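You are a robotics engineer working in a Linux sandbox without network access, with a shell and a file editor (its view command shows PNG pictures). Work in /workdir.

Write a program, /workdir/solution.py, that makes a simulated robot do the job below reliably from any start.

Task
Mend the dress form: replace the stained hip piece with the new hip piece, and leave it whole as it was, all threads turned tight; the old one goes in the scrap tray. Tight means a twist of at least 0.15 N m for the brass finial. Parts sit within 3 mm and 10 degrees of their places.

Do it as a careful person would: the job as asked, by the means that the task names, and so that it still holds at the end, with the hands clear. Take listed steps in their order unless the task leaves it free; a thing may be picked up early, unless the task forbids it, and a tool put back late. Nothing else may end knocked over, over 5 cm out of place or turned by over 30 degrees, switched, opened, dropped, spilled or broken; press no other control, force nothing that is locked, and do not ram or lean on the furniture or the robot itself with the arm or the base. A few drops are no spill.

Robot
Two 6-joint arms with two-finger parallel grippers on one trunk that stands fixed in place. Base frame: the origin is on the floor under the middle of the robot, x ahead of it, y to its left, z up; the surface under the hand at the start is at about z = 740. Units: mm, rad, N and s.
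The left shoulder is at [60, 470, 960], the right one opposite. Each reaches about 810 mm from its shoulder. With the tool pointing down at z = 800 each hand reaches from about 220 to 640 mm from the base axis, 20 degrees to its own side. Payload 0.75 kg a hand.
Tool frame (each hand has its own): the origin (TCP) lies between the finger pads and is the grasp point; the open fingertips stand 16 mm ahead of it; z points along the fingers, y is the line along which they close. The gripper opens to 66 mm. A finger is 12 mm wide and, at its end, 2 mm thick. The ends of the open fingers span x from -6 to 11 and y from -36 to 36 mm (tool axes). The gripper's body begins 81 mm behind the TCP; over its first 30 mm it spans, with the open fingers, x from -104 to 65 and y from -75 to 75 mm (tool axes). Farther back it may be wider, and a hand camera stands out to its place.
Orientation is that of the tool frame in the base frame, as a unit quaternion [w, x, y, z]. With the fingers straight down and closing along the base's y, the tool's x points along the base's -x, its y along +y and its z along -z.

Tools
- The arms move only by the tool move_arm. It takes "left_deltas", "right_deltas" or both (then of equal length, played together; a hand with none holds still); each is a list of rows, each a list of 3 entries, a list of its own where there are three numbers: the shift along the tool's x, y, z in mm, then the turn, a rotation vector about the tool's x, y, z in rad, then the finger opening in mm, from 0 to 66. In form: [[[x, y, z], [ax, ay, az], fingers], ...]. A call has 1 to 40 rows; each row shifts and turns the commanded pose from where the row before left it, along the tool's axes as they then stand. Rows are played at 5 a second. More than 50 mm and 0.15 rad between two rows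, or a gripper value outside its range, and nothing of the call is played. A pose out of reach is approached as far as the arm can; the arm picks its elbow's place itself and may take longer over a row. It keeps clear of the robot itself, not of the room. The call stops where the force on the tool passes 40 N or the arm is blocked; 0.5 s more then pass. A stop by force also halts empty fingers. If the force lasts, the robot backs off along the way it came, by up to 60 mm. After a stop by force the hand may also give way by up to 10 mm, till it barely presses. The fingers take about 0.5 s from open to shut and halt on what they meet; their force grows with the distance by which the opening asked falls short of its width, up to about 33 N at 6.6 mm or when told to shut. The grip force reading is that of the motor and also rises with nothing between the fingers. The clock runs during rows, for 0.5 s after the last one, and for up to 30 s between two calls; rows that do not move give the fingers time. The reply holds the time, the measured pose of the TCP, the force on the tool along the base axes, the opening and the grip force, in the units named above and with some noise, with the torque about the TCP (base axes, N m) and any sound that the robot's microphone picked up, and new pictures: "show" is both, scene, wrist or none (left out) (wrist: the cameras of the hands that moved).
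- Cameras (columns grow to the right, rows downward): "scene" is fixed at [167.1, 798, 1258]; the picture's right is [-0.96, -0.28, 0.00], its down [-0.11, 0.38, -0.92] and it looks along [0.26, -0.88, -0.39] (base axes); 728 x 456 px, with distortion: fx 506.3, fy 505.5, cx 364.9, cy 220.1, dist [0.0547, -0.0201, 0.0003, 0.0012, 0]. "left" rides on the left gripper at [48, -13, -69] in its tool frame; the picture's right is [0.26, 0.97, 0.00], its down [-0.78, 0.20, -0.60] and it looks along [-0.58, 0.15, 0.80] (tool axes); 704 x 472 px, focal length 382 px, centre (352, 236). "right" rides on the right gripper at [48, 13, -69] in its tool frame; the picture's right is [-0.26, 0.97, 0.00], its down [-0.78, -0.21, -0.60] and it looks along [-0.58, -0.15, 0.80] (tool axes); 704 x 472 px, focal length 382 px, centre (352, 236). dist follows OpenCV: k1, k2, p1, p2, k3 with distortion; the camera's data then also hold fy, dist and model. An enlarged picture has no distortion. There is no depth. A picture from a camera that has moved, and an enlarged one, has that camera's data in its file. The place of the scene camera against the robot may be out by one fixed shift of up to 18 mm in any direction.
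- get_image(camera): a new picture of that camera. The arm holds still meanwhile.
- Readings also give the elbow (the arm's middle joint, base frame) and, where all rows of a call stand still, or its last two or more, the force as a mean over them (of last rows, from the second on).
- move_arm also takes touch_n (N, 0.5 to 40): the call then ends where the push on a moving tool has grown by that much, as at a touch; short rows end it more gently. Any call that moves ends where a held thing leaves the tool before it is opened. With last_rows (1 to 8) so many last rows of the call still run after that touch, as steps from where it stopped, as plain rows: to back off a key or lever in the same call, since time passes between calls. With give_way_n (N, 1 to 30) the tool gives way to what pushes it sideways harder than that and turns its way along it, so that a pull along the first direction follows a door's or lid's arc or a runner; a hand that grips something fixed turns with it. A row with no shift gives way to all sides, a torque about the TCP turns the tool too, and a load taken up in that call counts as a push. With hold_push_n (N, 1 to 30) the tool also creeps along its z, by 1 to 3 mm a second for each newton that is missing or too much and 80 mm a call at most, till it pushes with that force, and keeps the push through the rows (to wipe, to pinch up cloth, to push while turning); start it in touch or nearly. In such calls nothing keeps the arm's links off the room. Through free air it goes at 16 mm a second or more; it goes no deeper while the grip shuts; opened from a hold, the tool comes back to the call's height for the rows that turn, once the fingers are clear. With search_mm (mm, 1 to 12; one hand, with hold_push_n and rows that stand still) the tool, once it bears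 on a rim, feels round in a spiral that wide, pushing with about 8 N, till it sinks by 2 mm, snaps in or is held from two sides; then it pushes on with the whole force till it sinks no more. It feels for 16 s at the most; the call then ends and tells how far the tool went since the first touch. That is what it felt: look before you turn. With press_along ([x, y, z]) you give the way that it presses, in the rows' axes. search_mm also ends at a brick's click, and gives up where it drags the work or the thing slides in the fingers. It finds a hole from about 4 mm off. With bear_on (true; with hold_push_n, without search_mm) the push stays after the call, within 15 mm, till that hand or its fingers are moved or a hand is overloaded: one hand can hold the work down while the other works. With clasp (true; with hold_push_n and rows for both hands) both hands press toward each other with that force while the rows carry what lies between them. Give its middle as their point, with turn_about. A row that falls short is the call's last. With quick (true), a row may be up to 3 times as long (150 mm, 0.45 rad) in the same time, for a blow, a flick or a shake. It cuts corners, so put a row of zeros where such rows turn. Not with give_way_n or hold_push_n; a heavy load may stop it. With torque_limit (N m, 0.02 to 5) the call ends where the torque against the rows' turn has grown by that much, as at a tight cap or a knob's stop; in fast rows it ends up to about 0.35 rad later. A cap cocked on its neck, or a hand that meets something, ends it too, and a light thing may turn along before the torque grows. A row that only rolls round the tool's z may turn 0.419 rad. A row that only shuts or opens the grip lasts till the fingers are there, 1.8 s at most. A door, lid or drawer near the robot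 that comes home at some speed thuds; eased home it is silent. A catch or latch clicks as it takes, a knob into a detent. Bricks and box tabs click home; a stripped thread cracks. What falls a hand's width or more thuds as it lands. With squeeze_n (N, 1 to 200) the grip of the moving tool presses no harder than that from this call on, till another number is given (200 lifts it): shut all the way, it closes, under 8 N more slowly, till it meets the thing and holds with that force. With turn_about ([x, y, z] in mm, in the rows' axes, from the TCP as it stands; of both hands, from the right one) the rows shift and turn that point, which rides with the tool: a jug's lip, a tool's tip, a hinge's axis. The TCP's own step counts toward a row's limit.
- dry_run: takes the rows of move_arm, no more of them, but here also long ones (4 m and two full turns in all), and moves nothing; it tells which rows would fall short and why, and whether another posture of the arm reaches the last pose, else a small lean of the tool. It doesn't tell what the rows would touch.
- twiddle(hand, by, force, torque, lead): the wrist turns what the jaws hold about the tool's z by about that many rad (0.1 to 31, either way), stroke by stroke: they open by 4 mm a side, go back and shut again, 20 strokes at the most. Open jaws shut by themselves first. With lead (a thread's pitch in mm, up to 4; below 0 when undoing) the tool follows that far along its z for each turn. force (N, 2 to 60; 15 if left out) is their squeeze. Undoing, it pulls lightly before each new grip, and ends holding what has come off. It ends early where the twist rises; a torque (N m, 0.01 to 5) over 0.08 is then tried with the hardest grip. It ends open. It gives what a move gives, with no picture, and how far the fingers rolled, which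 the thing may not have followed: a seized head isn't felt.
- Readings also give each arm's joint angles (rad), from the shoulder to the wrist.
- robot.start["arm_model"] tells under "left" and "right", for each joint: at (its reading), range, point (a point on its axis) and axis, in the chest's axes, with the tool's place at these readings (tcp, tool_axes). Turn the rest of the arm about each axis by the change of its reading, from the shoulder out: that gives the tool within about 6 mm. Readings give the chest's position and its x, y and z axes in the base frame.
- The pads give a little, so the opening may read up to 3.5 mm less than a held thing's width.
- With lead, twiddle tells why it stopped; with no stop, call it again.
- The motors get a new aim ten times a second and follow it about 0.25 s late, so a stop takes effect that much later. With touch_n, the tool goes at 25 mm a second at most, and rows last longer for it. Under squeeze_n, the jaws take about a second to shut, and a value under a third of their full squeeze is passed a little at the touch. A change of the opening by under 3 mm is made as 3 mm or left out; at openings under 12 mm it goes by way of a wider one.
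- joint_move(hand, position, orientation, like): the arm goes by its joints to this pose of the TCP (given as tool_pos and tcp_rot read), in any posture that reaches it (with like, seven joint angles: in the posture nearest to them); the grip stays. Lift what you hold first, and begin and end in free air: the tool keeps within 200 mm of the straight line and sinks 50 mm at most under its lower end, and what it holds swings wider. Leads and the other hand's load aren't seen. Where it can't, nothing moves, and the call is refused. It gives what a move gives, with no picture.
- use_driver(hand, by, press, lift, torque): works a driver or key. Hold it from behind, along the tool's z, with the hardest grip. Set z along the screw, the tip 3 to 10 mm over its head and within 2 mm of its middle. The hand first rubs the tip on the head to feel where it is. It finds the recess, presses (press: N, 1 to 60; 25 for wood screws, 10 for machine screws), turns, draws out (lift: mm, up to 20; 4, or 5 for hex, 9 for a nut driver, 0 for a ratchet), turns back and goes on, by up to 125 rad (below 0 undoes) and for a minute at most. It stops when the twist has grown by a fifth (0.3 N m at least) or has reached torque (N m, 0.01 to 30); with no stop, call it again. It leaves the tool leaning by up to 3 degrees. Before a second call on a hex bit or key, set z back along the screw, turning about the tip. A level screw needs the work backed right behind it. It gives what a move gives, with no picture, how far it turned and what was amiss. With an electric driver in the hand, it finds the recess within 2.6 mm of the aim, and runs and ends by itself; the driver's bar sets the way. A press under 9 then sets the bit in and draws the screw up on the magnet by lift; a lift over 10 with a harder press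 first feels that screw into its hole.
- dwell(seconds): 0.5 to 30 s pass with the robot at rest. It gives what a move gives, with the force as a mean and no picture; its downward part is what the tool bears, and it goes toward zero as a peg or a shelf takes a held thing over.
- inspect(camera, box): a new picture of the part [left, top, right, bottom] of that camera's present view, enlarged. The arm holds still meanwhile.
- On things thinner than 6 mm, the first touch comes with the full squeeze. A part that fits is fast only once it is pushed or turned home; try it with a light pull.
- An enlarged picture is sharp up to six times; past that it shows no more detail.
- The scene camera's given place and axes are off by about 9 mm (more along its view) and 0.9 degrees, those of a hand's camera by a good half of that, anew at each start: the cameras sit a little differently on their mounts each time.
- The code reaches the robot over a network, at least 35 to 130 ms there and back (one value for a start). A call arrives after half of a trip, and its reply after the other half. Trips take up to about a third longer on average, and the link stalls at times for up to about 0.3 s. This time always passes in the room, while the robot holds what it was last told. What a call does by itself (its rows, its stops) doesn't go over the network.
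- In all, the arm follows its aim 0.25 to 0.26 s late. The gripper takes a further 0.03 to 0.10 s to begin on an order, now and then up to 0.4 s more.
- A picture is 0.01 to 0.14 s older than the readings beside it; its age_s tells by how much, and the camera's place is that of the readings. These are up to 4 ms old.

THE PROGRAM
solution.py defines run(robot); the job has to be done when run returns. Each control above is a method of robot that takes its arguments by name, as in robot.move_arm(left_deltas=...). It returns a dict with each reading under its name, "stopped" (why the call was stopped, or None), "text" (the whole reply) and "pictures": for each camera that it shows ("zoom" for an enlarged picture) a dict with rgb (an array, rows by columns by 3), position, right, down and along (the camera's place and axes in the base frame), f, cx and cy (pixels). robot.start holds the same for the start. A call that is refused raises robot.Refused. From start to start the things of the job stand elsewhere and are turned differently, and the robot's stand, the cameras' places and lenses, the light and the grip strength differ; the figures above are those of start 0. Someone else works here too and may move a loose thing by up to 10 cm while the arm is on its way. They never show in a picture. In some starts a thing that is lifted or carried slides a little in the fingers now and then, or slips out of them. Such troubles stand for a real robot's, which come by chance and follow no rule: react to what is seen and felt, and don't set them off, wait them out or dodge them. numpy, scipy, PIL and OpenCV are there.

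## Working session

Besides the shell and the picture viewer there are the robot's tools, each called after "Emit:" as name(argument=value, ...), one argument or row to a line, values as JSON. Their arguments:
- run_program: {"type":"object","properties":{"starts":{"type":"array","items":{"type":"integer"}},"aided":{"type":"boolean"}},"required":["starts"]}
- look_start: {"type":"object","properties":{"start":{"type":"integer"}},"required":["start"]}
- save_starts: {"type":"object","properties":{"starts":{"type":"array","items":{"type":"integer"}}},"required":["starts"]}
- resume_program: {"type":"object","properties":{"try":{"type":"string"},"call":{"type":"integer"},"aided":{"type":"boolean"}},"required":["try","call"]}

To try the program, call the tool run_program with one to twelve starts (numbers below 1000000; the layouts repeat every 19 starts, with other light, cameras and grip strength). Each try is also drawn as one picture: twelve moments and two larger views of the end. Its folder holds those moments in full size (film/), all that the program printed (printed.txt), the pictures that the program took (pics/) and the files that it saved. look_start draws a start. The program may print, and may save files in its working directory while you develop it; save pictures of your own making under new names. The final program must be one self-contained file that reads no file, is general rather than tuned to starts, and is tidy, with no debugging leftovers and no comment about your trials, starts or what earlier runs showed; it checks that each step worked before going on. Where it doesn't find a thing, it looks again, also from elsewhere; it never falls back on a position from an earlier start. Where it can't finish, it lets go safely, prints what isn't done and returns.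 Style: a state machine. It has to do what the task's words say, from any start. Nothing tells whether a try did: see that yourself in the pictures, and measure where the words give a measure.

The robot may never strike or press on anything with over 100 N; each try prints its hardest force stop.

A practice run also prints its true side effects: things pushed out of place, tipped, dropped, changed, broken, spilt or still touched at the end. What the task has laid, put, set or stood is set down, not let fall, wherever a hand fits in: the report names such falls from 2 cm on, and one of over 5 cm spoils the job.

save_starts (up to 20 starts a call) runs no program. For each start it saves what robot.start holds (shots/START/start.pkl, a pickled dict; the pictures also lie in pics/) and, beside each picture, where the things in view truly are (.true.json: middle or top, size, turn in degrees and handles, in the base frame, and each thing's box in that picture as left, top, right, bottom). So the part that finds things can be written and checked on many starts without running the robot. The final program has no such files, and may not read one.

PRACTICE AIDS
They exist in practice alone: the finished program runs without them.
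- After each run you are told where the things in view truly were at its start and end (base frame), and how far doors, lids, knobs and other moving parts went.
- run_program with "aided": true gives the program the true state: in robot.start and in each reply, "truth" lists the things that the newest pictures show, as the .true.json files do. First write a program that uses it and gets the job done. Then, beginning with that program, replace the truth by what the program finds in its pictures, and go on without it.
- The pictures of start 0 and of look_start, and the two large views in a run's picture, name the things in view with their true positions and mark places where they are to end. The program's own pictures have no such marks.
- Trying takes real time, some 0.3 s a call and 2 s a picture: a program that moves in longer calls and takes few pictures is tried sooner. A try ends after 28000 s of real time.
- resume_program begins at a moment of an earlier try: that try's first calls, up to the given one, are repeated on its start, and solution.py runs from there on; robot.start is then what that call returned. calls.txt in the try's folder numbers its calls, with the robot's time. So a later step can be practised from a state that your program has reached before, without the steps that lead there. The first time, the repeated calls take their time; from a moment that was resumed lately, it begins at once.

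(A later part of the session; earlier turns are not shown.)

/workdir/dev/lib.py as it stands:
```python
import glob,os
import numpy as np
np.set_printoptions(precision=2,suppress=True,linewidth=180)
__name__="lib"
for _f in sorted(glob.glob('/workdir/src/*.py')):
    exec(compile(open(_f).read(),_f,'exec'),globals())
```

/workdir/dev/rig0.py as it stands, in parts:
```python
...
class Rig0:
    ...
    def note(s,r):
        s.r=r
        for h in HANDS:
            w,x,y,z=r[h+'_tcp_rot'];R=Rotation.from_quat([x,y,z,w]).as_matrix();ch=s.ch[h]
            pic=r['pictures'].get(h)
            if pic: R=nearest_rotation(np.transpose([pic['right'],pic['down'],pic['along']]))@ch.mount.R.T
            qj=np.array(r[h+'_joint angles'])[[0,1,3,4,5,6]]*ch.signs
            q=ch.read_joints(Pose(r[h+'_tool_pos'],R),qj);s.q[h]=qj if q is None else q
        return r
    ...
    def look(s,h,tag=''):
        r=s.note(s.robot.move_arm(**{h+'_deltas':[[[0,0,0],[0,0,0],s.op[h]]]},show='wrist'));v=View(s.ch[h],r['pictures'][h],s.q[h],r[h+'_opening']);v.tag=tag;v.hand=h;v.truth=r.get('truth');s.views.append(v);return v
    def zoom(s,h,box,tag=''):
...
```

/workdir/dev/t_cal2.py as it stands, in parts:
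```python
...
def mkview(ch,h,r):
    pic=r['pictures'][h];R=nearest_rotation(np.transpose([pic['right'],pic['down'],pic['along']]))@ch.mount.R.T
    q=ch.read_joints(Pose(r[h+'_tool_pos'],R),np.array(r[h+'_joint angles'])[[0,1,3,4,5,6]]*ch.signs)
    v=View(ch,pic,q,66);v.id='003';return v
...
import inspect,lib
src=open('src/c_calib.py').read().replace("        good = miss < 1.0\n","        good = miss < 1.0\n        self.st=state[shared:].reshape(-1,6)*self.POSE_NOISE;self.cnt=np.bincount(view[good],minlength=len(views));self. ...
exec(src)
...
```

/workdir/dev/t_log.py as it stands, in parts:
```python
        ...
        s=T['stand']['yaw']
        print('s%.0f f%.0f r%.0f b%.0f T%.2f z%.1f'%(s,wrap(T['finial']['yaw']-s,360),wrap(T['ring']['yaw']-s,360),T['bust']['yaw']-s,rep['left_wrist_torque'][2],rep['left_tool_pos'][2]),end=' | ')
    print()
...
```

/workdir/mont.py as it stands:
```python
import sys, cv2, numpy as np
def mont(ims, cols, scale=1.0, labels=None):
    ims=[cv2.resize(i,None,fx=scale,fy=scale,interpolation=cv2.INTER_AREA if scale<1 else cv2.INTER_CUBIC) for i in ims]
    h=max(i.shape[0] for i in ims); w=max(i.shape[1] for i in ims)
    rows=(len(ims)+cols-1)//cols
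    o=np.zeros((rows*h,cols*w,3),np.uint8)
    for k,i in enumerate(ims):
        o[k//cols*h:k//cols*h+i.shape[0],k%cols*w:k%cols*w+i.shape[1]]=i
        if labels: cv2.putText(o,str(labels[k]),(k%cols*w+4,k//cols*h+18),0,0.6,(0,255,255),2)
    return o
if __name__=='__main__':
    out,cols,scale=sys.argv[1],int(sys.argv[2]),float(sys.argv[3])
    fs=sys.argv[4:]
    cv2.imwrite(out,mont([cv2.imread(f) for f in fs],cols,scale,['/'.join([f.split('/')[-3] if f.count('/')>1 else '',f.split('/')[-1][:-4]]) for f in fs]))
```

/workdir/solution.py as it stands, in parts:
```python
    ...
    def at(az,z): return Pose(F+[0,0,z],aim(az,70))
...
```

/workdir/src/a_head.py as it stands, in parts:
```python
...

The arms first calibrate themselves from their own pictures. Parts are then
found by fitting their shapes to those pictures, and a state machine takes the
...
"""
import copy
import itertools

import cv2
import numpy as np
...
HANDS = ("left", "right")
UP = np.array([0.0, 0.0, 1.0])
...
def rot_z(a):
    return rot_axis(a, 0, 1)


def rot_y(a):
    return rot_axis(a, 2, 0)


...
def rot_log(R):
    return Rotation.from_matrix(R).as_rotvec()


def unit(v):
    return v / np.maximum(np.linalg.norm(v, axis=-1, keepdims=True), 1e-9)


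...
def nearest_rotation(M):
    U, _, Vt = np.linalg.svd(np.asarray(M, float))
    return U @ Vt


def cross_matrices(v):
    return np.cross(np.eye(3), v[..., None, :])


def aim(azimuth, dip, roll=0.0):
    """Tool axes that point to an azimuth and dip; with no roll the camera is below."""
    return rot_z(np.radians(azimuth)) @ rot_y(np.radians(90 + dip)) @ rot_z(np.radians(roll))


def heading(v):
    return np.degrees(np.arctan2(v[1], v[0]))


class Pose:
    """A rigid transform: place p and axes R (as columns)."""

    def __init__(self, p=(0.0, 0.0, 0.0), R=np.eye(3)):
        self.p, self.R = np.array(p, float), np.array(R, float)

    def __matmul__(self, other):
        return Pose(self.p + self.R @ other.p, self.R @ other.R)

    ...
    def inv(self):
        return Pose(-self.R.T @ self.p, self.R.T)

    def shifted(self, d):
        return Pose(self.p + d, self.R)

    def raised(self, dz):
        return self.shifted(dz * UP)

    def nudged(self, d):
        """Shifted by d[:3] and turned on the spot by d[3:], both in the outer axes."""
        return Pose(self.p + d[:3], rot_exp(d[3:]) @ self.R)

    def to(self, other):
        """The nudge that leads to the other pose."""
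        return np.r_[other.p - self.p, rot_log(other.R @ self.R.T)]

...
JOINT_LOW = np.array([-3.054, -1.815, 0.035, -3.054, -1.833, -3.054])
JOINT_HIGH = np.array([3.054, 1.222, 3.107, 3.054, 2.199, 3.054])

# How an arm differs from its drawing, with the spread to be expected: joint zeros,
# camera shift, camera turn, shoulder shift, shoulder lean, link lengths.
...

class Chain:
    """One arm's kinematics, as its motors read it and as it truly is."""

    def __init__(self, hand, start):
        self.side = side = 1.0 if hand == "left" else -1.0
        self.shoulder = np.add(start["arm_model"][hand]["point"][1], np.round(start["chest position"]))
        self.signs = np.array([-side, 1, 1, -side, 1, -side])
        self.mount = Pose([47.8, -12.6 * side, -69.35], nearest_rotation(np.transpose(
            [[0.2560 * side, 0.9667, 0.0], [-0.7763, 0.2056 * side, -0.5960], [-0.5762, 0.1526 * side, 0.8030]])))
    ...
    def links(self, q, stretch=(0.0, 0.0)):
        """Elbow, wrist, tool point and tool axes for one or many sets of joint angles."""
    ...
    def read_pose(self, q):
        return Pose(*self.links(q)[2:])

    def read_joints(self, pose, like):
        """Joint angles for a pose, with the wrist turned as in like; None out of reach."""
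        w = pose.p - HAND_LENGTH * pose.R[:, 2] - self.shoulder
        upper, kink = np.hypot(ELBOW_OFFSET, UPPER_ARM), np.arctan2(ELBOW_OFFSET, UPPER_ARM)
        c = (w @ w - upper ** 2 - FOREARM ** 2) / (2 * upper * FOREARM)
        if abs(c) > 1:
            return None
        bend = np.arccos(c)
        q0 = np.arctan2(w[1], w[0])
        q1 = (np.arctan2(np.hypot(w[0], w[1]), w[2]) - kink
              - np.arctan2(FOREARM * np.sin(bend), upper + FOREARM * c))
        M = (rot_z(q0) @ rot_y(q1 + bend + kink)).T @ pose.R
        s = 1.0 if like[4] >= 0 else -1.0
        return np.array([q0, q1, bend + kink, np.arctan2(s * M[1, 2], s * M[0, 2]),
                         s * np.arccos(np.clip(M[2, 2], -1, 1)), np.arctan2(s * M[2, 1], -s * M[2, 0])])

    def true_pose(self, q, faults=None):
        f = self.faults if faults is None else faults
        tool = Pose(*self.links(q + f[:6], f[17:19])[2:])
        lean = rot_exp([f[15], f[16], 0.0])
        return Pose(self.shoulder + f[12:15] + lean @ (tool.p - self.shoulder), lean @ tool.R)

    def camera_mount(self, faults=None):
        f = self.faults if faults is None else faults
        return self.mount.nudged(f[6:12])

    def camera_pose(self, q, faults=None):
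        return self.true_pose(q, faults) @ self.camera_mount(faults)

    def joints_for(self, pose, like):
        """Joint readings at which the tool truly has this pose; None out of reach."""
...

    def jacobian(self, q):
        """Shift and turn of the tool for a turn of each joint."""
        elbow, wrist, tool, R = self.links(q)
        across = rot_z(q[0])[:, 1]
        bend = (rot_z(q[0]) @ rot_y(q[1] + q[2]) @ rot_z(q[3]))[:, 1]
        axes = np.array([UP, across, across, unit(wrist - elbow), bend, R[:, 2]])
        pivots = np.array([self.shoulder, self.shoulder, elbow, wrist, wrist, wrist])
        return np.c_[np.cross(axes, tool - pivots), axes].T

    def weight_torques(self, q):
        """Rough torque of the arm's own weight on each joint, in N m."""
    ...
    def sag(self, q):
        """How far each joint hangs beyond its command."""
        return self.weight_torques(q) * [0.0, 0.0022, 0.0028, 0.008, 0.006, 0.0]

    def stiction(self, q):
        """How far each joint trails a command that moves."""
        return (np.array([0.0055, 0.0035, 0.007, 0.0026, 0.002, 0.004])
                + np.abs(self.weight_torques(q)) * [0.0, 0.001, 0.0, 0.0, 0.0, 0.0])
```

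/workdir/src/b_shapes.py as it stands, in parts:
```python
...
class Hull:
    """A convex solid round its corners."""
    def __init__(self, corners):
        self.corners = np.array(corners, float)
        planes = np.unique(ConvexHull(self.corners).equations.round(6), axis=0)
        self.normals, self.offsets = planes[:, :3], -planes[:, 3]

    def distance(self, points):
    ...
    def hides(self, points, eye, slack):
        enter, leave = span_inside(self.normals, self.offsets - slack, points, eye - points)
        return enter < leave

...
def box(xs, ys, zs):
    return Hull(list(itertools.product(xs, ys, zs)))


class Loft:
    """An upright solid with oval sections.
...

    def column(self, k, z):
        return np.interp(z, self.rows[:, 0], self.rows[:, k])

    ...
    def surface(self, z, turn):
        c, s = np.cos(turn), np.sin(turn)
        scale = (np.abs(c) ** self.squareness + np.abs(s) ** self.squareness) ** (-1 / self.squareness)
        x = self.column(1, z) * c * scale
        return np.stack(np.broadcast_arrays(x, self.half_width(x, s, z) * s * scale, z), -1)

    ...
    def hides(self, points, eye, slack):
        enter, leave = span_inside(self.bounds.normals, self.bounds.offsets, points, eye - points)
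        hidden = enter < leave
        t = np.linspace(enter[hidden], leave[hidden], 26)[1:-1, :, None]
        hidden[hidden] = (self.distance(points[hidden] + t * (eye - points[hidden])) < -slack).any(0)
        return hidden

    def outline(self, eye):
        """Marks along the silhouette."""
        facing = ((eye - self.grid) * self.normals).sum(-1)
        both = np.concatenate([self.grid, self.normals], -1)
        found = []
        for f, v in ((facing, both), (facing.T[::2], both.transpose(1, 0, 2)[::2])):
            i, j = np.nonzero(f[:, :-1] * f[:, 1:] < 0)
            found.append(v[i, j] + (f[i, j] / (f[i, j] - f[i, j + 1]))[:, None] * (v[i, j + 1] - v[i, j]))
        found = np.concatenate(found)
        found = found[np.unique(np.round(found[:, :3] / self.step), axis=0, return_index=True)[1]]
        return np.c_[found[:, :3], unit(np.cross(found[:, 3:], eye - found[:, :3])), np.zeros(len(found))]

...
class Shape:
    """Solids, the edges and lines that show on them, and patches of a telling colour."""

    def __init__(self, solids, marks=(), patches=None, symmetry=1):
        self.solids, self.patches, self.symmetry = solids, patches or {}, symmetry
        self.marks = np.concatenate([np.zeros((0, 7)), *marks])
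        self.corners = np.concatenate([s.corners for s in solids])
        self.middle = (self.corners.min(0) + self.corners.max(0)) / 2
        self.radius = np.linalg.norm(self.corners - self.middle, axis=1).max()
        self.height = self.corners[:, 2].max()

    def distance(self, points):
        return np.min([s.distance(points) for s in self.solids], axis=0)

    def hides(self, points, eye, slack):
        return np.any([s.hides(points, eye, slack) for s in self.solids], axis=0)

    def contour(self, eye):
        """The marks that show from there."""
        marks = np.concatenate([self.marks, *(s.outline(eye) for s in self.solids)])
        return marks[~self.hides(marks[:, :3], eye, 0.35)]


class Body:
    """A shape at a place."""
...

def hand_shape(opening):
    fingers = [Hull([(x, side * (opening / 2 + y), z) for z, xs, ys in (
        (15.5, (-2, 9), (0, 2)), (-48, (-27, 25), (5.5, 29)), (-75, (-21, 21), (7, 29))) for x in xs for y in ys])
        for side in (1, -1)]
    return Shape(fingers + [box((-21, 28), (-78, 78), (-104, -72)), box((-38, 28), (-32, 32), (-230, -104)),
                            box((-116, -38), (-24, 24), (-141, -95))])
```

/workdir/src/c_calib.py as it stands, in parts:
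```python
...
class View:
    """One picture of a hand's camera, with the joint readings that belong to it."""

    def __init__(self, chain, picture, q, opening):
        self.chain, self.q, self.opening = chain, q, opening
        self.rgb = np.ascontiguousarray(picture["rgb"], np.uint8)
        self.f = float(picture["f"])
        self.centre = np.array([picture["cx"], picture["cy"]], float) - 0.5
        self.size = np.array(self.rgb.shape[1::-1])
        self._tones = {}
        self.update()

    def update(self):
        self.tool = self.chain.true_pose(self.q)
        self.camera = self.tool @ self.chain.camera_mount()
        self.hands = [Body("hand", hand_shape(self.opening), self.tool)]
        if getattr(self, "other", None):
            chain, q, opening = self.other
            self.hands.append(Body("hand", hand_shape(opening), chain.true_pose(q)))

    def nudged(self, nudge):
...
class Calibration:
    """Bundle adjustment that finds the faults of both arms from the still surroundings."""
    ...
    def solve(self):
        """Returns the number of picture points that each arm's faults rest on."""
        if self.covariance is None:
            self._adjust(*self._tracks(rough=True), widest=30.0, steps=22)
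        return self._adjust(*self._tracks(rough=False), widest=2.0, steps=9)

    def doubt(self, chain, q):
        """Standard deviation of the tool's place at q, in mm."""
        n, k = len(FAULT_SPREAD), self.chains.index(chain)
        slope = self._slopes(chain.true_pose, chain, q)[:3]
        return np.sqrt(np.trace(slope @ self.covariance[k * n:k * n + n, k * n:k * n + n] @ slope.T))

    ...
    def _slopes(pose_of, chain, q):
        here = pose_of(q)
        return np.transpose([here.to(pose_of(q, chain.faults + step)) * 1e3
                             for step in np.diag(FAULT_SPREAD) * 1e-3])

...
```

```bash
cd /workdir; cp -r src snap/src_1; python3 - <<'E'
import re
def sub(f,a,b):
    s=open(f).read(); assert s.count(a)==1,(f,a,s.count(a)); open(f,'w').write(s.replace(a,b))
sub('src/a_head.py','import copy\nimport itertools\n','import copy\nimport functools\nimport itertools\n')
sub('src/a_head.py','''def heading(v):''','''def level(azimuth):
    return rot_z(np.radians(azimuth))[:, 0]


def heading(v):''')
sub('src/a_head.py','''class Pose:''','''def from_segment(points, a, b):
    """Distance of points from the segment between a and b."""
    t = np.clip((points - a) @ (b - a) / max((b - a) @ (b - a), 1e-9), 0, 1)
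    return np.linalg.norm(points - a - t[..., None] * (b - a), axis=-1)


def thinned(points, cell):
    """One row for each cell of a grid in space."""
    return points[np.unique(np.round(points[:, :3] / cell), axis=0, return_index=True)[1]]


class Pose:''')
sub('src/a_head.py','''    def nudged(self, d):''','''    def backed(self, distance):
        return self.shifted(-distance * self.R[:, 2])

    def nudged(self, d):''')
sub('src/a_head.py','''    def jacobian(self, q):''','''    def postures(self, pose):
        """The joint readings, well inside their limits, that give this pose."""
        found = (self.joints_for(pose, np.array([0, 0, 0, 0, bend, 0.0])) for bend in (1, -1))
        return [q for q in found if q is not None and within_limits(q)]

    def looking(self, eye, target, roll=0.0):
        """The tool pose at which the camera sees the target from there, clear of the fingers."""
        mount = self.camera_mount()
        sight = rot_z(np.radians(roll)) @ mount.R @ unit(np.array([0.0, -0.2, 1.0]))
        wanted = unit(np.subtract(target, eye))
        dip = np.arcsin(np.clip(-wanted[2] / np.hypot(sight[0], sight[2]), -1, 1)) - np.arctan2(sight[0], sight[2])
        R = aim(heading(wanted) - heading(rot_y(np.pi / 2 + dip) @ sight), np.degrees(dip), roll)
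        return Pose(eye - R @ mount.p, R)

    def jacobian(self, q):''')
sub('src/a_head.py','''class Chain:''','''def within_limits(q, margin=0.08):
    return bool((q > JOINT_LOW + margin).all() and (q < JOINT_HIGH - margin).all() and q[2] > 0.3 + margin)


class Chain:''')
sub('src/a_head.py','''JOINT_HIGH = np.array([3.054, 1.222, 3.107, 3.054, 2.199, 3.054])
''','''JOINT_HIGH = np.array([3.054, 1.222, 3.107, 3.054, 2.199, 3.054])
JOINT_GIVE = np.array([0.0028, 0.0022, 0.0028, 0.008, 0.006, 0.08])  # rad for each N m
''')
sub('src/a_head.py','self.weight_torques(q) * [0.0, 0.0022, 0.0028, 0.008, 0.006, 0.0]','self.weight_torques(q) * JOINT_GIVE')
# shapes
sub('src/b_shapes.py','''        planes = np.unique(ConvexHull(self.corners).equations.round(6), axis=0)
        self.normals, self.offsets = planes[:, :3], -planes[:, 3]
''','''        hull = ConvexHull(self.corners)
        planes = np.unique(hull.equations.round(6), axis=0)
        self.normals, self.offsets, self.faces = planes[:, :3], -planes[:, 3], self.corners[hull.simplices]

    def skin(self):
        shares = np.array([(i, j, 30 - i - j) for i in range(31) for j in range(31 - i)]) / 30
        return np.r_[self.corners, thinned((shares @ self.faces).reshape(-1, 3), 10.0)]
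''')
sub('src/b_shapes.py','''    def column(self, k, z):''','''    def raised(self, dz):
        return Loft(self.rows + [dz, 0, 0, 0], self.squareness, self.step, self.chest)

    def skin(self):
        lid = [self.grid[-1] * [scale, scale, 1.0] for scale in np.linspace(0, 0.8, 5)]
        return thinned(np.concatenate([*self.grid[::-1], *lid]), 5.0)

    def column(self, k, z):''')
sub('src/b_shapes.py','''        found = np.concatenate(found)
        found = found[np.unique(np.round(found[:, :3] / self.step), axis=0, return_index=True)[1]]
''','''        found = thinned(np.concatenate(found), self.step)
''')
sub('src/b_shapes.py','''    """Solids, the edges and lines that show on them, and patches of a telling colour."""

    def __init__(self, solids, marks=(), patches=None, symmetry=1):
        self.solids, self.patches, self.symmetry = solids, patches or {}, symmetry
''','''    """Solids and the edges and lines that show on them; it looks the same after a turn by period."""

    def __init__(self, solids, marks=(), period=2 * np.pi):
        self.solids, self.period = solids, period
''')
sub('src/b_shapes.py','''        self.height = self.corners[:, 2].max()
''','''        self.height = self.corners[:, 2].max()

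    @functools.cached_property
    def skin(self):
        """Points all over the surface."""
        return np.concatenate([s.skin() for s in self.solids])
''')
s=open('src/b_shapes.py').read()
s=s[:s.index('def hand_shape')]+'''@functools.lru_cache(maxsize=None)
def hand_shape(opening, with_camera=False):
    """The gripper in tool axes."""
    fingers = [Hull([(x, side * (opening / 2 + y), z) for z, xs, ys in (
        (15.5, (-2, 9), (0, 2)), (-48, (-27, 25), (5.5, 29)), (-75, (-21, 21), (7, 29))) for x in xs for y in ys])
        for side in (1, -1)]
    body = [box((-21, 28), (-78, 78), (-104, -72)), box((-38, 28), (-32, 32), (-230, -104)),
            box((-116, -38), (-24, 24), (-141, -95))]
    return Shape(fingers + body + [box((28, 67), (-25, 25), (-104, -76))] * with_camera)
'''
open('src/b_shapes.py','w').write(s)
sub('src/c_calib.py','''    def __init__(self, chain, picture, q, opening):
        self.chain, self.q, self.opening = chain, q, opening
''','''    def __init__(self, picture, arms):
        self.arms = [(arm.chain, arm.q, round(arm.opening)) for arm in arms]
        self.chain, self.q, _ = self.arms[0]
''')
sub('src/c_calib.py','''    """One picture of a hand's camera, with the joint readings that belong to it."""''','''    """One picture of the first arm's camera, with the joint readings that belong to it."""''')
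sub('src/c_calib.py','''        self.tool = self.chain.true_pose(self.q)
        self.camera = self.tool @ self.chain.camera_mount()
        self.hands = [Body("hand", hand_shape(self.opening), self.tool)]
        if getattr(self, "other", None):
            chain, q, opening = self.other
            self.hands.append(Body("hand", hand_shape(opening), chain.true_pose(q)))
''','''        self.camera = self.chain.camera_pose(self.q)
        self.hands = [Body("hand", hand_shape(opening, chain is not self.chain), chain.true_pose(q))
                      for chain, q, opening in self.arms]
''')
E
cat > src/e_plan.py <<'E'


# ------------------------------------------------------- clearance and paths

BENCH = box((-400, 175), (-900, 900), (0, 835))
LINK_RADIUS, PEDESTAL_RADIUS = 42.0, 85.0
JOINT_LEVERS = np.array([450.0, 450.0, 400.0, 130.0, 220.0, 110.0])


def padded(points, pad):
    return np.c_[points, np.full(len(points), pad)]


def pedestal_and_upper_arm(chain, q):
    return np.r_[padded(np.linspace(chain.shoulder - 110 * UP, chain.shoulder - 30 * UP, 3), PEDESTAL_RADIUS),
                 padded(np.linspace(chain.shoulder, chain.links(q)[0], 10), LINK_RADIUS)]


def arm_points(chain, q, opening):
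    """An arm as an obstacle."""
    elbow, wrist, _, _ = chain.links(q + chain.faults[:6])
    return np.r_[pedestal_and_upper_arm(chain, q + chain.faults[:6]), padded(np.linspace(elbow, wrist, 12), LINK_RADIUS),
                 padded(chain.true_pose(q)(thinned(hand_shape(round(opening), True).skin, 18.0)), 10.0)]


class Space:
    """What an arm has to keep clear of: the table, the robot's bench and points that are padded to balls."""

    FAR = 60.0
    HOUSING_MARGIN = 4.0

    def __init__(self, chain, floor, balls):
        self.chain, self.floor = chain, floor
        self.points, self.pads = balls[:, :3], balls[:, 3]

    def clearance(self, q, opening, load=None):
        """The least gap round the arm, and round a load whose pose is given in tool axes."""
        tool, hand = self.chain.true_pose(q), hand_shape(round(opening), True)
        elbow, wrist, _, _ = self.chain.links(q + self.chain.faults[:6])
        own = pedestal_and_upper_arm(self.chain, q)
        points = tool.inv()(np.r_[self.points, own[:, :3]])
        near = np.linalg.norm(points - hand.middle, axis=1) < hand.radius + 2 * self.FAR
        points, pads = points[near], np.r_[self.pads, own[:, 3]][near]
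        gaps = [self.FAR, BENCH.distance(np.linspace(elbow, wrist, 6)).min() - LINK_RADIUS,
                (from_segment(self.points, elbow, wrist) - self.pads).min(initial=np.inf) - LINK_RADIUS]
        for k, solid in enumerate(hand.solids):
            gap = min(self._above_ground(tool(solid.corners)), (solid.distance(points) - pads).min(initial=np.inf))
            gaps.append(gap - self.HOUSING_MARGIN * (k > 1))
        if load:
            near = np.linalg.norm(points - load.middle, axis=1) < load.shape.radius + 2 * self.FAR
            gaps += [self._above_ground((tool @ load.pose)(load.shape.corners)),
                     (load.distance(points[near]) - pads[near]).min(initial=np.inf)]
        return min(gaps)

    def _above_ground(self, corners):
        return min(corners[:, 2].min() - self.floor, BENCH.distance(corners).min())

    def blocks(self, eye, target):
        return (from_segment(self.points, eye, target) < self.pads + 4).any()

    def route(self, start, goal, opening, load=None, margin=25.0):
        """Joint waypoints that lead freely from start to goal; None where none are found."""
        ends = [(end, self.clearance(end, opening, load) - 2.0) for end in (start, goal)]

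        def free(q):
            needed = min(margin, *(gap + 0.12 * travel(q, end) for end, gap in ends))
            return self.clearance(q, opening, load) >= needed

        @functools.lru_cache(maxsize=None)
        def joined(i, j):
            steps = np.linspace(nodes[i], nodes[j], int(travel(nodes[i], nodes[j]) / 25) + 3)[1:-1]
            return all(free(q) for k in (2, 0, 3, 1) for q in steps[k::4])

        nodes = [start, goal]
        for more in self._detours(start, goal):
            nodes += [q for q in more if q is not None and within_limits(q) and free(q)]
            costs = np.array([[travel(a, b) + 60 for b in nodes] for a in nodes])
            for _ in range(60):
                before = sparse.csgraph.dijkstra(costs, indices=1, return_predecessors=True)[1]
                if before[0] < 0:
                    break
                way = [0]
                while way[-1] != 1:
                    way.append(before[way[-1]])
                blocked = next((leg for leg in zip(way, way[1:]) if not joined(*sorted(leg))), None)
                if blocked is None:
                    return [nodes[i] for i in way[1:]]
                costs[blocked] = costs[blocked[::-1]] = 0
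        return None

    def _detours(self, start, goal):
        """Batches of waypoints, from the obvious to the random."""
        yield []
        chain, dice = self.chain, np.random.default_rng(0)
        ends = [(chain.true_pose(q), q) for q in (start, goal)]
        yield [chain.joints_for(pose.backed(back).raised(rise), q) for pose, q in ends
               for back, rise in ((0, 50), (50, 0), (0, 130), (70, 110), (0, 240), (90, 260))]
        for _ in range(3):
            yield [start + dice.random() * (goal - start) + dice.normal([0, -0.3, -0.1, 0, 0, 0], 0.35)
                   for _ in range(20)]


def travel(a, b):
    """About how far the hand goes between two sets of joint angles, in mm."""
    return np.linalg.norm((b - a) * JOINT_LEVERS)


def between(a, b, step):
    """Poses on the straight line after a up to b, about so many mm apart."""
    way = a.to(b)
    count = int(max(np.linalg.norm(way[:3]), 150 * np.linalg.norm(way[3:])) / step) + 1
    return [a.nudged(way * k / count) for k in range(1, count + 1)]


def trace(chain, poses, like, margin=0.02):
    """Joint path through poses that lie close together; None where there is none."""
    path = []
    for pose in poses:
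        q = chain.joints_for(pose, like)
        if q is None or not within_limits(q, margin) or np.abs(q - like).max() > 0.8:
            return None
        path.append(q)
        like = q
    return path


def eased(a, b, chain, pace=1.0):
    """Steps from a to b in joint space that start and end gently."""
    _, _, p, R = chain.links(np.linspace(a, b, 9))
    shift = np.linalg.norm(np.diff(p, axis=0), axis=1).max() / 40
    turn = np.linalg.norm(rot_log(R[1:] @ R[:-1].transpose(0, 2, 1)), axis=1).max() / 0.13
    count = int(max(8 * shift, 8 * turn, np.abs(b - a).max() / 0.25) / pace) + 1
    speeds = np.r_[0.5, np.ones(count - 1), 0.45, 0.15] if count > 1 else np.array([0.75, 0.25])
    return list(a + np.outer(np.cumsum(speeds) / speeds.sum(), b - a))
E
cat > src/f_arm.py <<'E'


# ------------------------------------------------------------------- arms

class Trouble(Exception):
    """A step did not work out."""


OPEN = 66.0
STILL = ([0.0, 0.0, 0.0], [0.0, 0.0, 0.0])
JOINT_SETS = np.array(list(itertools.product((False, True), repeat=6)))


class Arm:
    """Moves one arm by its joints, making up for sag and friction.

    The robot keeps a commanded pose that can't be read; `command` is the reckoning of it.
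    """

    JITTER = 0.002

    def __init__(self, rig, hand):
        self.rig, self.hand = rig, hand
        self.chain = Chain(hand, rig.robot.start)
        self.jaws = OPEN
        self.load = None
        self.friction = np.ones(6)
        self.doubt = np.tile(np.diag([0.0, 0.3 ** 2]), (6, 1, 1))
        self.read(rig.robot.start)
        self.forget_command()

    @property
    def tool(self):
        return self.chain.true_pose(self.q)

    def read(self, reply):
        chain, hand = self.chain, self.hand
        coarse = np.delete(reply[hand + "_joint angles"], 2) * chain.signs
        picture = reply["pictures"].get(hand)
        if picture:
            R = nearest_rotation(np.transpose([picture[k] for k in ("right", "down", "along")])) @ chain.mount.R.T
        else:
            R = Rotation.from_quat(np.roll(reply[hand + "_tcp_rot"], -1)).as_matrix()
        noise = np.array([0.1] * 3 + [0.0003 if picture else 0.0007] * 3)
        J = chain.jacobian(coarse) / noise[:, None]
        miss = chain.read_pose(coarse).to(Pose(reply[hand + "_tool_pos"], R)) / noise
        self.q = coarse + np.linalg.solve(J.T @ J + np.eye(6) / 0.0007 ** 2, J.T @ miss)
        self.opening = reply[hand + "_opening"]
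        self.torque = np.array(reply[hand + "_wrist_torque"])

    def forget_command(self):
        self.command = self.q - self.chain.sag(self.q)
        self.doubt[:, 0, :] = self.doubt[:, :, 0] = 0.0
        self.doubt[:, 0, 0] = 0.006 ** 2

    def learn(self, wanted, sense, distance):
        """Corrects command and friction by where the joints came to rest after a move through free air."""
        self.doubt[:, 0, 0] += (0.0004 + 5e-6 * distance) ** 2
        self.doubt[:, 1, 1] += 0.03 ** 2
        slope = np.c_[np.ones(6), -sense * self.chain.stiction(wanted)]
        gain = np.einsum("jab,jb->ja", self.doubt, slope)
        gain *= (np.abs(sense) > 0.9)[:, None] / ((gain * slope).sum(1) + self.JITTER ** 2)[:, None]
        change = gain * np.clip(self.q - wanted, -0.012, 0.012)[:, None]
        self.doubt -= gain[:, :, None] * np.einsum("ja,jab->jb", slope, self.doubt)[:, None]
        self.command = self.command + change[:, 0]
        self.friction = np.clip(self.friction + change[:, 1], 0.3, 2.5)

    def aim_for(self, q, sense=0.0, push=np.zeros(3)):
        """The command that brings the joints to q, each in its sense, and lets the tool push with a force."""
        strain = 1e-3 * JOINT_GIVE * (push @ self.chain.jacobian(q)[:3])
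        return q - self.chain.sag(q) + strain + sense * self.friction * self.chain.stiction(q)

    def rows(self, aims):
        rows = []
        for goal in aims:
            count = int(np.abs(goal - self.command).max() / 0.4) + 1
            while True:
                poses = [self.chain.read_pose(q) for q in np.linspace(self.command, goal, count + 1)]
                steps = [(a.R.T @ (b.p - a.p), rot_log(a.R.T @ b.R)) for a, b in zip(poses, poses[1:])]
                if all(np.linalg.norm(shift) < 48 and np.linalg.norm(turn) < 0.145 for shift, turn in steps):
                    break
                count += 1
            rows += [[shift.round(4).tolist(), turn.round(6).tolist(), self.jaws] for shift, turn in steps]
            self.command = goal
        return rows

    def play(self, rows, show=False, **options):
        for first in range(0, len(rows), 40):
            reply = self.rig.robot.move_arm(show="wrist" if show and first + 40 >= len(rows) else "none",
                                            **{self.hand + "_deltas": rows[first:first + 40]}, **options)
            self.rig.note(reply)
            stopped = reply["stopped"] or next((key for key in reply if "out of reach" in key), None)
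            if stopped:
                self.forget_command()
                raise Trouble(f"the {self.hand} arm stopped: {stopped}")

    def follow(self, path, free=True, relax=True, show=False, push=np.zeros(3)):
        """Goes along a joint path; relaxed at its end, the joints don't creep on."""
        senses = np.clip(np.diff([self.q, *path], axis=0) * len(path) / 0.004, -1, 1)
        last_stretch = path[-1] - (self.q if len(path) < 4 else path[-4])
        distance = sum(travel(a, b) for a, b in zip([self.q, *path], path))
        aims = [self.aim_for(q, sense, push) for q, sense in zip(path, senses)]
        self.play(self.rows(aims + [aims[-1], self.aim_for(path[-1], 0.0, push)] * relax), show)
        if np.abs(self.q - path[-1]).max() > 0.25:
            self.forget_command()
        elif free:
            self.learn(path[-1], senses[-1] * (np.abs(last_stretch) > 0.003), distance)

    def line(self, goal, step):
        """Joint path along a straight line of the tool."""
        path = trace(self.chain, between(self.tool, goal, step), self.q)
        if path is None:
            raise Trouble(f"the {self.hand} arm can't follow its line")
        return path

    def glide(self, goal, step=6.0, **options):
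        self.follow(self.line(goal, step), **options)

    def correction(self, goal, focus, weights):
        """Joint angles nearer to a pose, with as few joints moved as is worth their jitter."""
        tool = self.tool
        J = self.chain.jacobian(self.q)
        J[:3] += np.cross(J[3:].T, tool.R @ focus).T
        J = J * weights[:, None]
        miss = np.r_[goal(focus) - tool(focus), tool.to(goal)[3:]] * weights
        steps = np.linalg.solve((J.T @ J) * JOINT_SETS[:, :, None] * JOINT_SETS[:, None] + 25 * np.eye(6),
                                ((miss @ J) * JOINT_SETS)[..., None])[..., 0]
        jitter = JOINT_SETS @ (J ** 2).sum(0) * self.JITTER ** 2
        return self.q + steps[np.argmin(((steps @ J.T - miss) ** 2).sum(1) + jitter)], np.linalg.norm(miss)

    def settle(self, goal, within=0.8, focus=np.zeros(3), weights=np.array([1, 1, 1, 22, 22, 22.0]), tries=5):
        """Creeps onto a pose in free air, judged at a point of the tool; returns the miss that is left."""
        for _ in range(tries):
            q, miss = self.correction(goal, focus, weights)
            if miss < within or np.array_equal(q, self.q):
                return miss
            self.nudge(q)
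        return self.correction(goal, focus, weights)[1]

    def nudge(self, q, free=True, steps=1):
        start, sense = self.q, np.sign(q - self.q)
        aims = [self.aim_for(on_way, sense) for on_way in np.linspace(start, q, steps + 1)[1:]]
        self.play(self.rows(aims + [aims[-1], self.aim_for(q)]))
        if free:
            self.learn(q, sense, travel(start, q))

    def set_jaws(self, opening, **options):
        self.jaws = float(opening)
        self.play([[*STILL, self.jaws]], **options)

    def look(self):
        if self.hand not in self.rig.reply["pictures"]:
            self.play([[*STILL, self.jaws]], show=True)
        return View(self.rig.reply["pictures"][self.hand], [self, self.rig.other(self)])

    def close_up(self, points):
        """A picture that is enlarged round these points."""
        plain = self.rig.robot.start["pictures"][self.hand]
        size = np.array(plain["rgb"].shape[1::-1], float)
        x = self.chain.camera_pose(self.q).inv()(points)
        uv = np.clip(plain["f"] * x[:, :2] / np.maximum(x[:, 2:], 1.0) + size / 2, 0, size)
        half = size / 2 * np.clip((np.ptp(uv, axis=0) / size).max(), 1 / 6, 0.98)
        middle = np.clip((uv.min(0) + uv.max(0)) / 2, half, size - half)
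        edges = [int(round(edge)) for edge in np.r_[middle - half, middle + half]]
        picture = self.rig.robot.inspect(camera=self.hand, box=edges)["pictures"]["zoom"]
        return View(picture, [self, self.rig.other(self)])


class Rig:
    """Both arms and the link to the robot."""

    def __init__(self, robot):
        self.robot, self.reply = robot, robot.start
        self.arms = [Arm(self, hand) for hand in HANDS]

    def other(self, arm):
        return self.arms[1 - self.arms.index(arm)]

    def note(self, reply):
        self.reply = reply
        for arm in self.arms:
            arm.read(reply)
E
cat > dev/t_survey.py <<'E'
from dv import *
s0=pickle.load(open('/workdir/shots/0/start.pkl','rb'))
SURVEY=[((300,400,1130),(440,330,740),0),((240,230,1150),(450,120,760),0),((330,90,1160),(600,0,820),25),
 ((470,140,1150),(360,20,760),100),((500,330,1140),(340,230,750),-140),((420,480,1140),(400,250,750),-50),((330,300,1230),(680,100,860),-20),((260,380,1170),(560,-100,860),60)]
for h in HANDS:
    ch=Chain(h,s0);sd=ch.side
    for e,t,r in SURVEY:
        P=ch.looking(np.array(e)*[1,sd,1],np.array(t)*[1,sd,1],r*sd)
        print(h,e,ch.postures(P),'low %.0f'%P(hand_shape(66,True).corners)[:,2].min(),P.p,'dip %.0f'%np.degrees(np.arcsin(-P.R[2,2])))
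E
python3 dev/t_survey.py
```

```text
left (300, 400, 1130) [array([-0.33, -0.18,  1.78,  0.03,  1.6 ,  0.43])] low 1042 [ 340.13  379.16 1057.83] dip 86
left (240, 230, 1150) [array([-0.87, -0.09,  1.6 ,  0.02,  1.53, -0.17])] low 1070 [ 290.32  204.48 1086.21] dip 84
left (330, 90, 1160) [array([-0.95,  0.53,  0.67,  0.18,  1.75, -0.26]), array([-0.95,  0.53,  0.67, -2.96, -1.75,  2.88])] low 1085 [ 391.63   68.28 1105.39] dip 75
left (470, 140, 1150) [] low 1064 [ 437.71  102.78 1080.54] dip 88
left (500, 330, 1140) [] low 1032 [ 482.82  306.53 1059.96] dip 43
left (420, 480, 1140) [array([-0.07,  0.1 ,  1.41, -0.11,  1.77,  1.57])] low 1054 [ 419.69  424.72 1075.21] dip 80
left (330, 300, 1230) [array([-0.46, -0.1 ,  1.33, -0.16,  1.52,  0.02])] low 1161 [ 394.4   268.75 1183.86] dip 65
left (260, 380, 1170) [array([-0.55, -0.67,  2.04, -0.08,  1.05,  1.17])] low 1106 [ 295.33  308.18 1140.91] dip 49
right (300, 400, 1130) [array([ 0.33, -0.18,  1.78, -0.03,  1.6 , -0.43])] low 1042 [ 340.13 -379.16 1057.83] dip 86
right (240, 230, 1150) [array([ 0.87, -0.09,  1.6 , -0.02,  1.53,  0.17])] low 1070 [ 290.32 -204.48 1086.21] dip 84
right (330, 90, 1160) [array([ 0.95,  0.53,  0.67, -0.18,  1.75,  0.26]), array([ 0.95,  0.53,  0.67,  2.96, -1.75, -2.88])] low 1085 [ 391.63  -68.28 1105.39] dip 75
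right (470, 140, 1150) [] low 1064 [ 437.71 -102.78 1080.54] dip 88
right (500, 330, 1140) [] low 1032 [ 482.82 -306.53 1059.96] dip 43
right (420, 480, 1140) [array([ 0.07,  0.1 ,  1.41,  0.11,  1.77, -1.57])] low 1054 [ 419.69 -424.72 1075.21] dip 80
right (330, 300, 1230) [array([ 0.46, -0.1 ,  1.33,  0.16,  1.52, -0.02])] low 1161 [ 394.4  -268.75 1183.86] dip 65
right (260, 380, 1170) [array([ 0.55, -0.67,  2.04,  0.08,  1.05, -1.17])] low 1106 [ 295.33 -308.18 1140.91] dip 49
```

```bash
cd /workdir; cat > dev/t_survey.py <<'E'
from dv import *
s0=pickle.load(open('/workdir/shots/0/start.pkl','rb'))
rng=np.random.default_rng(1)
ch=Chain('left',s0)
# synthetic features: leaflet, table things
lf=np.c_[rng.uniform(0,1,250),rng.uniform(-210,210,250)]
F=np.r_[np.c_[570+190*lf[:,0],30+lf[:,1],745+260*lf[:,0]],np.c_[rng.uniform(250,520,40),rng.uniform(-350,420,40),rng.uniform(740,800,40)],
        np.c_[rng.uniform(1000,2500,120),rng.uniform(-1500,1500,120),rng.uniform(0,1000,120)]]
Z=np.array([(x,y,780.) for x in range(220,601,60) for y in range(-500,501,62)])
H=hand_shape(66,True);hb=Body('h',hand_shape(66),Pose())
def vis(cam,tool,X):
    x=cam.inv()(X);uv=382*x[:,:2]/np.maximum(x[:,2:],1)
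    ok=(x[:,2]>50)&(np.abs(uv[:,0])<335)&(np.abs(uv[:,1])<220)
    ok[ok]=~hb.at(tool).hides(X[ok],cam.p,-2);return ok,x
C=[]
while len(C)<900:
    q=rng.uniform([-1.2,-0.9,0.6,-2,-1.4,-2.6],[0.3,0.7,2.5,2,1.95,2.6])
    if abs(q[4])<0.35: continue
    T=ch.true_pose(q);c=T(H.corners)
    if c[:,2].min()<1050 or c[:,0].max()>640 or c[:,1].min()<-10 or c[:,0].min()<150 or T.p[2]>1220: continue
    if Space(ch,740,np.zeros((0,4))).clearance(q,66)<45: continue
    cam=ch.camera_pose(q);ok,x=vis(cam,T,F);z,xz=vis(cam,T,Z)
    if ok[:250].sum()<60 or z.sum()<15: continue
    cov=z*np.clip((750-np.linalg.norm(xz,axis=1))/300,0,1)
    S=Calibration._slopes(ch.camera_pose,ch,q)
    sight=F-cam.p;zz=np.maximum(x[:,2:],40)
    lens=np.concatenate([np.tile(np.eye(2),(len(x),1,1)),-(x[:,:2]/zz)[...,None]],2)
    bp=(382*ok[:,None]/zz/0.8)[...,None]*lens@cam.R.T
    bc=np.concatenate([-bp,bp@cross_matrices(sight)],2)@S
    C.append((q,cov,np.einsum('nki,nkj->ij',bc,bc),np.einsum('nki,nkj->nij',bc,bp),np.einsum('nki,nkj->nij',bp,bp),cam.p))
W=[q for P in (Pose([450,60,970],aim(-45,70)),Pose([450,60,820],aim(-80,28)),Pose([400,300,790],aim(-30,60)),Pose([400,0,1000],aim(-90,28))) for q in ch.postures(P)[:1]]
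SW=[Calibration._slopes(ch.true_pose,ch,q)*np.array([1,1,1,100,100,100])[:,None] for q in W]
def value(I):
    A=sum(C[i][2] for i in I)+np.eye(19);B=sum(C[i][3] for i in I);D=sum(C[i][4] for i in I)+1e-7*np.eye(3)
    P=np.linalg.inv(A-np.einsum('nij,njk,nlk->il',B,np.linalg.inv(D),B,optimize=True))
    d=np.sqrt(np.mean([np.trace(s@P@s.T) for s in SW]))
    cov=sum(C[i][1] for i in I).reshape(7,-1);cov=cov+cov[:,::-1]
    return d+1.2*np.mean(np.maximum(4-cov,0)**2),d,cov
I=list(rng.choice(len(C),8));best=value(I)[0]
for it in range(5000):
    J=list(I);J[it%8]=rng.integers(len(C));v=value(J)[0]
    if v<best: I,best=J,v
print(value(I)[1]);print(value(I)[2].round(1))
home=np.array([-0.2,-0.3,1.8,0,1.5,0.2])
o=min(itertools.permutations(I),key=lambda p:sum(np.abs((C[a][0]-C[b][0])*[3,3,3,1,1,1]).max() for a,b in zip(p,p[1:]))+np.abs(C[p[-1]][0]-home).max()+np.abs(C[p[0]][0]-[-.8,0,1.3,0,1.8,-.8]).max())
for i in o: print(C[i][0].round(2).tolist(),C[i][5].round())
E
time python3 dev/t_survey.py
```

```text
18.465133830001047
[[2.8 3.8 2.9 4.3 3.4 3.2 3.  3.6 3.2 3.6 3.  3.2 3.4 4.3 2.9 3.8 2.8]
 [2.8 4.  4.2 4.3 5.1 5.9 4.6 4.2 4.3 4.2 4.6 5.9 5.1 4.3 4.2 4.  2.8]
 [3.8 3.1 4.3 6.2 7.1 5.8 7.2 5.6 5.9 5.6 7.2 5.8 7.1 6.2 4.3 3.1 3.8]
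 [4.  4.1 6.  7.  6.9 6.6 7.  5.2 3.7 5.2 7.  6.6 6.9 7.  6.  4.1 4. ]
 [3.9 4.8 4.6 6.4 6.  6.2 5.9 6.  5.4 6.  5.9 6.2 6.  6.4 4.6 4.8 3.9]
 [4.2 4.2 5.  5.8 5.4 4.9 5.6 5.5 3.9 5.5 5.6 4.9 5.4 5.8 5.  4.2 4.2]
 [2.9 4.4 4.4 5.  4.7 4.2 3.7 4.3 3.1 4.3 3.7 4.2 4.7 5.  4.4 4.4 2.9]]
[-0.61, 0.15, 1.28, -0.33, 1.82, -0.75] [ 307.  200. 1182.]
[-0.54, 0.14, 1.5, -0.92, 1.45, -0.86] [ 328.  155. 1182.]
[-0.36, -0.27, 1.74, -0.18, 1.81, 0.25] [ 248.  376. 1174.]
[-0.29, -0.64, 2.0, 0.35, 1.37, 1.5] [ 272.  500. 1194.]
[-0.0, -0.51, 1.87, 0.22, 1.64, 1.34] [ 251.  540. 1194.]
[-0.24, -0.66, 2.06, -0.19, 1.43, 0.63] [ 208.  425. 1147.]
[0.03, -0.74, 2.25, -0.57, 1.17, -0.83] [ 239.  368. 1158.]
[0.09, -0.19, 1.53, -0.74, 1.94, -0.53] [ 298.  392. 1261.]
real	0m13.976s
user	0m13.551s
sys	0m0.628s
```

```bash
cd /workdir; sed -i 's/A=sum(C\[i\]\[2\] for i in I)+np.eye(19);/A=sum(C[i][2] for i in I)+np.diag([1e4]+[1]*11+[100]*5+[1,1]);/; s/return d+1.2\*np.mean/return d+0.6*np.mean/' dev/t_survey.py; python3 dev/t_survey.py
```

```text
1.1950560386163502
[[2.8 3.4 3.4 3.6 2.6 3.2 3.9 3.2 2.8 3.2 3.9 3.2 2.6 3.6 3.4 3.4 2.8]
 [3.5 3.6 3.7 2.9 5.4 4.1 4.3 5.6 4.2 5.6 4.3 4.1 5.4 2.9 3.7 3.6 3.5]
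 [3.6 3.6 4.9 5.7 4.5 6.1 6.4 5.5 7.  5.5 6.4 6.1 4.5 5.7 4.9 3.6 3.6]
 [3.9 3.7 4.7 6.7 6.5 5.6 6.8 6.5 7.4 6.5 6.8 5.6 6.5 6.7 4.7 3.7 3.9]
 [2.9 5.4 6.4 6.4 6.3 6.  5.7 6.1 6.8 6.1 5.7 6.  6.3 6.4 6.4 5.4 2.9]
 [3.4 4.8 5.9 5.9 5.8 5.5 5.8 6.1 3.8 6.1 5.8 5.5 5.8 5.9 5.9 4.8 3.4]
 [3.4 4.3 4.3 4.3 5.9 6.  5.8 5.2 4.8 5.2 5.8 6.  5.9 4.3 4.3 4.3 3.4]]
[0.28, 0.47, 0.82, -0.83, 1.69, -2.09] [ 588.  496. 1225.]
[0.09, -0.19, 1.53, -0.74, 1.94, -0.53] [ 298.  392. 1261.]
[-0.29, -0.64, 2.0, 0.35, 1.37, 1.5] [ 272.  500. 1194.]
[-0.0, -0.51, 1.87, 0.22, 1.64, 1.34] [ 251.  540. 1194.]
[-0.39, 0.11, 1.41, 0.08, 1.35, 2.46] [ 500.  341. 1154.]
[-1.04, -0.14, 1.6, 0.37, 0.95, 2.47] [ 334.  143. 1244.]
[-1.14, 0.08, 1.43, 0.8, 1.92, 0.79] [ 272.  236. 1212.]
[-1.0, -0.14, 1.66, 0.07, 1.47, -1.24] [ 207.  168. 1148.]
```

```bash
cd /workdir; cat > src/g_scene.py <<'E'


# ------------------------------------------------------------------ the scene

# Postures of the left arm, high over the table; the right arm mirrors them.
HOME = np.array([0.0, -0.51, 1.87, 0.0, 1.5, 0.3])
SURVEY = np.array([[0.0, -0.51, 1.87, 0.22, 1.64, 1.34], [0.28, 0.47, 0.82, -0.83, 1.69, -2.09],
                   [0.09, -0.19, 1.53, -0.74, 1.94, -0.53], [-1.0, -0.14, 1.66, 0.07, 1.47, -1.24],
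                   [-1.14, 0.08, 1.43, 0.8, 1.92, 0.79], [-1.04, -0.14, 1.6, 0.37, 0.95, 2.47],
                   [-0.39, 0.11, 1.41, 0.08, 1.35, 2.46], [-0.29, -0.64, 2.0, 0.35, 1.37, 1.5]])
UNSEEN_TOP = TABLE_Z + 275


def mirrored(arm, q):
    return q * np.where([1, 0, 0, 1, 0, 1], arm.chain.side, 1.0)


class Scene:
    """What is known of the things on the table, and the moves and looks that keep it known."""

    def __init__(self, rig):
        self.rig = rig
        self.calibration = Calibration(arm.chain for arm in rig.arms)
        self.floor, self.clutter = UNSEEN_TOP, np.zeros((0, 4))
        self.bodies = []

    def space(self, arm, without=()):
        other = self.rig.other(arm)
        balls = [self.clutter, arm_points(other.chain, other.q, other.opening)]
        balls += [padded(b.pose(b.shape.skin), 0.0) for b in self.bodies if b.pose and b not in without]
        return Space(arm.chain, self.floor, np.concatenate(balls))

    def go(self, arm, q, show=False):
        for _ in range(3):
            way = self.space(arm).route(arm.q, q, arm.opening, arm.load)
            if way is None:
                raise Trouble(f"the {arm.hand} arm finds no free way")
            legs = zip([arm.q, *way], way)
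            arm.follow([step for a, b in legs for step in eased(a, b, arm.chain)], show=show)
            if travel(arm.q, q) < 20:
                return
        raise Trouble(f"the {arm.hand} arm doesn't get where it should")

    def go_home(self, arm):
        self.go(arm, mirrored(arm, HOME))

    def survey(self):
        """Pictures of the whole table from both hands."""
        views = []
        for arm in self.rig.arms:
            self.go_home(self.rig.other(arm))
            for q in SURVEY:
                self.go(arm, mirrored(arm, q), show=True)
                views.append(arm.look())
        return views
E
cat > solution.py <<'E'
import sys; sys.path.insert(0,'/workdir/dev')
from lib import *
import pickle,time
def run(robot):
    g=Rig(robot);sc=Scene(g);T={}
    log=[]
    note=g.note
    def n2(r):
        note(r)
        for t in r.get('truth',[]): T[t['name']]=t
    g.note=n2
    learn=Arm.learn
    def l2(s,w,sense,d):
        log.append((s.hand,s.q-w,sense,s.friction.copy()));learn(s,w,sense,d)
    Arm.learn=l2
    V=[a.look() for a in g.arms]
    try: V+=sc.survey()
    finally: pickle.dump(dict(views=V,truth=T,log=log),open('log.pkl','wb'))
    print(g.reply['time_s'],[a.friction for a in g.arms],np.std([l[1] for l in log],axis=0)*1e3)
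E
python3 - <<'E'
import pickle
for s in range(19):
    r=pickle.load(open(f'/workdir/shots/{s}/start.pkl','rb'));print(s,r['left_tool_pos'],r['right_tool_pos'])
E
```

```text
0 [294.9, 197.9, 1136.0] [282.1, -60.2, 1097.5]
1 [286.9, 40.2, 1097.0] [340.6, -243.2, 1098.6]
2 [314.1, 164.4, 1098.4] [268.1, -109.9, 1097.7]
3 [278.9, 79.0, 1097.5] [309.3, -172.1, 1138.4]
4 [307.4, 175.8, 1122.7] [279.1, -75.1, 1097.8]
5 [311.0, 170.1, 1098.5] [267.8, -107.9, 1126.7]
6 [308.0, 176.3, 1098.7] [283.2, -56.1, 1097.1]
7 [279.3, 76.4, 1097.2] [294.1, -197.2, 1099.6]
8 [297.4, 746.3, 1090.2] [283.0, -54.9, 1097.3]
9 [295.7, 195.6, 1099.1] [279.8, -69.8, 1097.0]
10 [291.9, 200.5, 1099.1] [285.3, -41.4, 1097.0]
11 [299.7, 189.0, 1098.7] [278.5, -76.9, 1097.3]
12 [269.2, 375.2, 1100.1] [300.4, -470.5, 1156.1]
13 [340.8, 243.5, 1098.8] [280.9, -66.0, 1097.4]
14 [308.6, 174.3, 1097.9] [270.1, -103.0, 1097.4]
15 [412.2, 397.9, 1098.7] [300.4, -469.9, 1156.0]
16 [299.5, 189.9, 1098.6] [276.5, -81.8, 1098.0]
17 [281.1, 71.4, 1097.5] [311.9, -166.2, 1097.9]
18 [283.8, 57.3, 1097.3] [292.6, -199.2, 1098.9]
```

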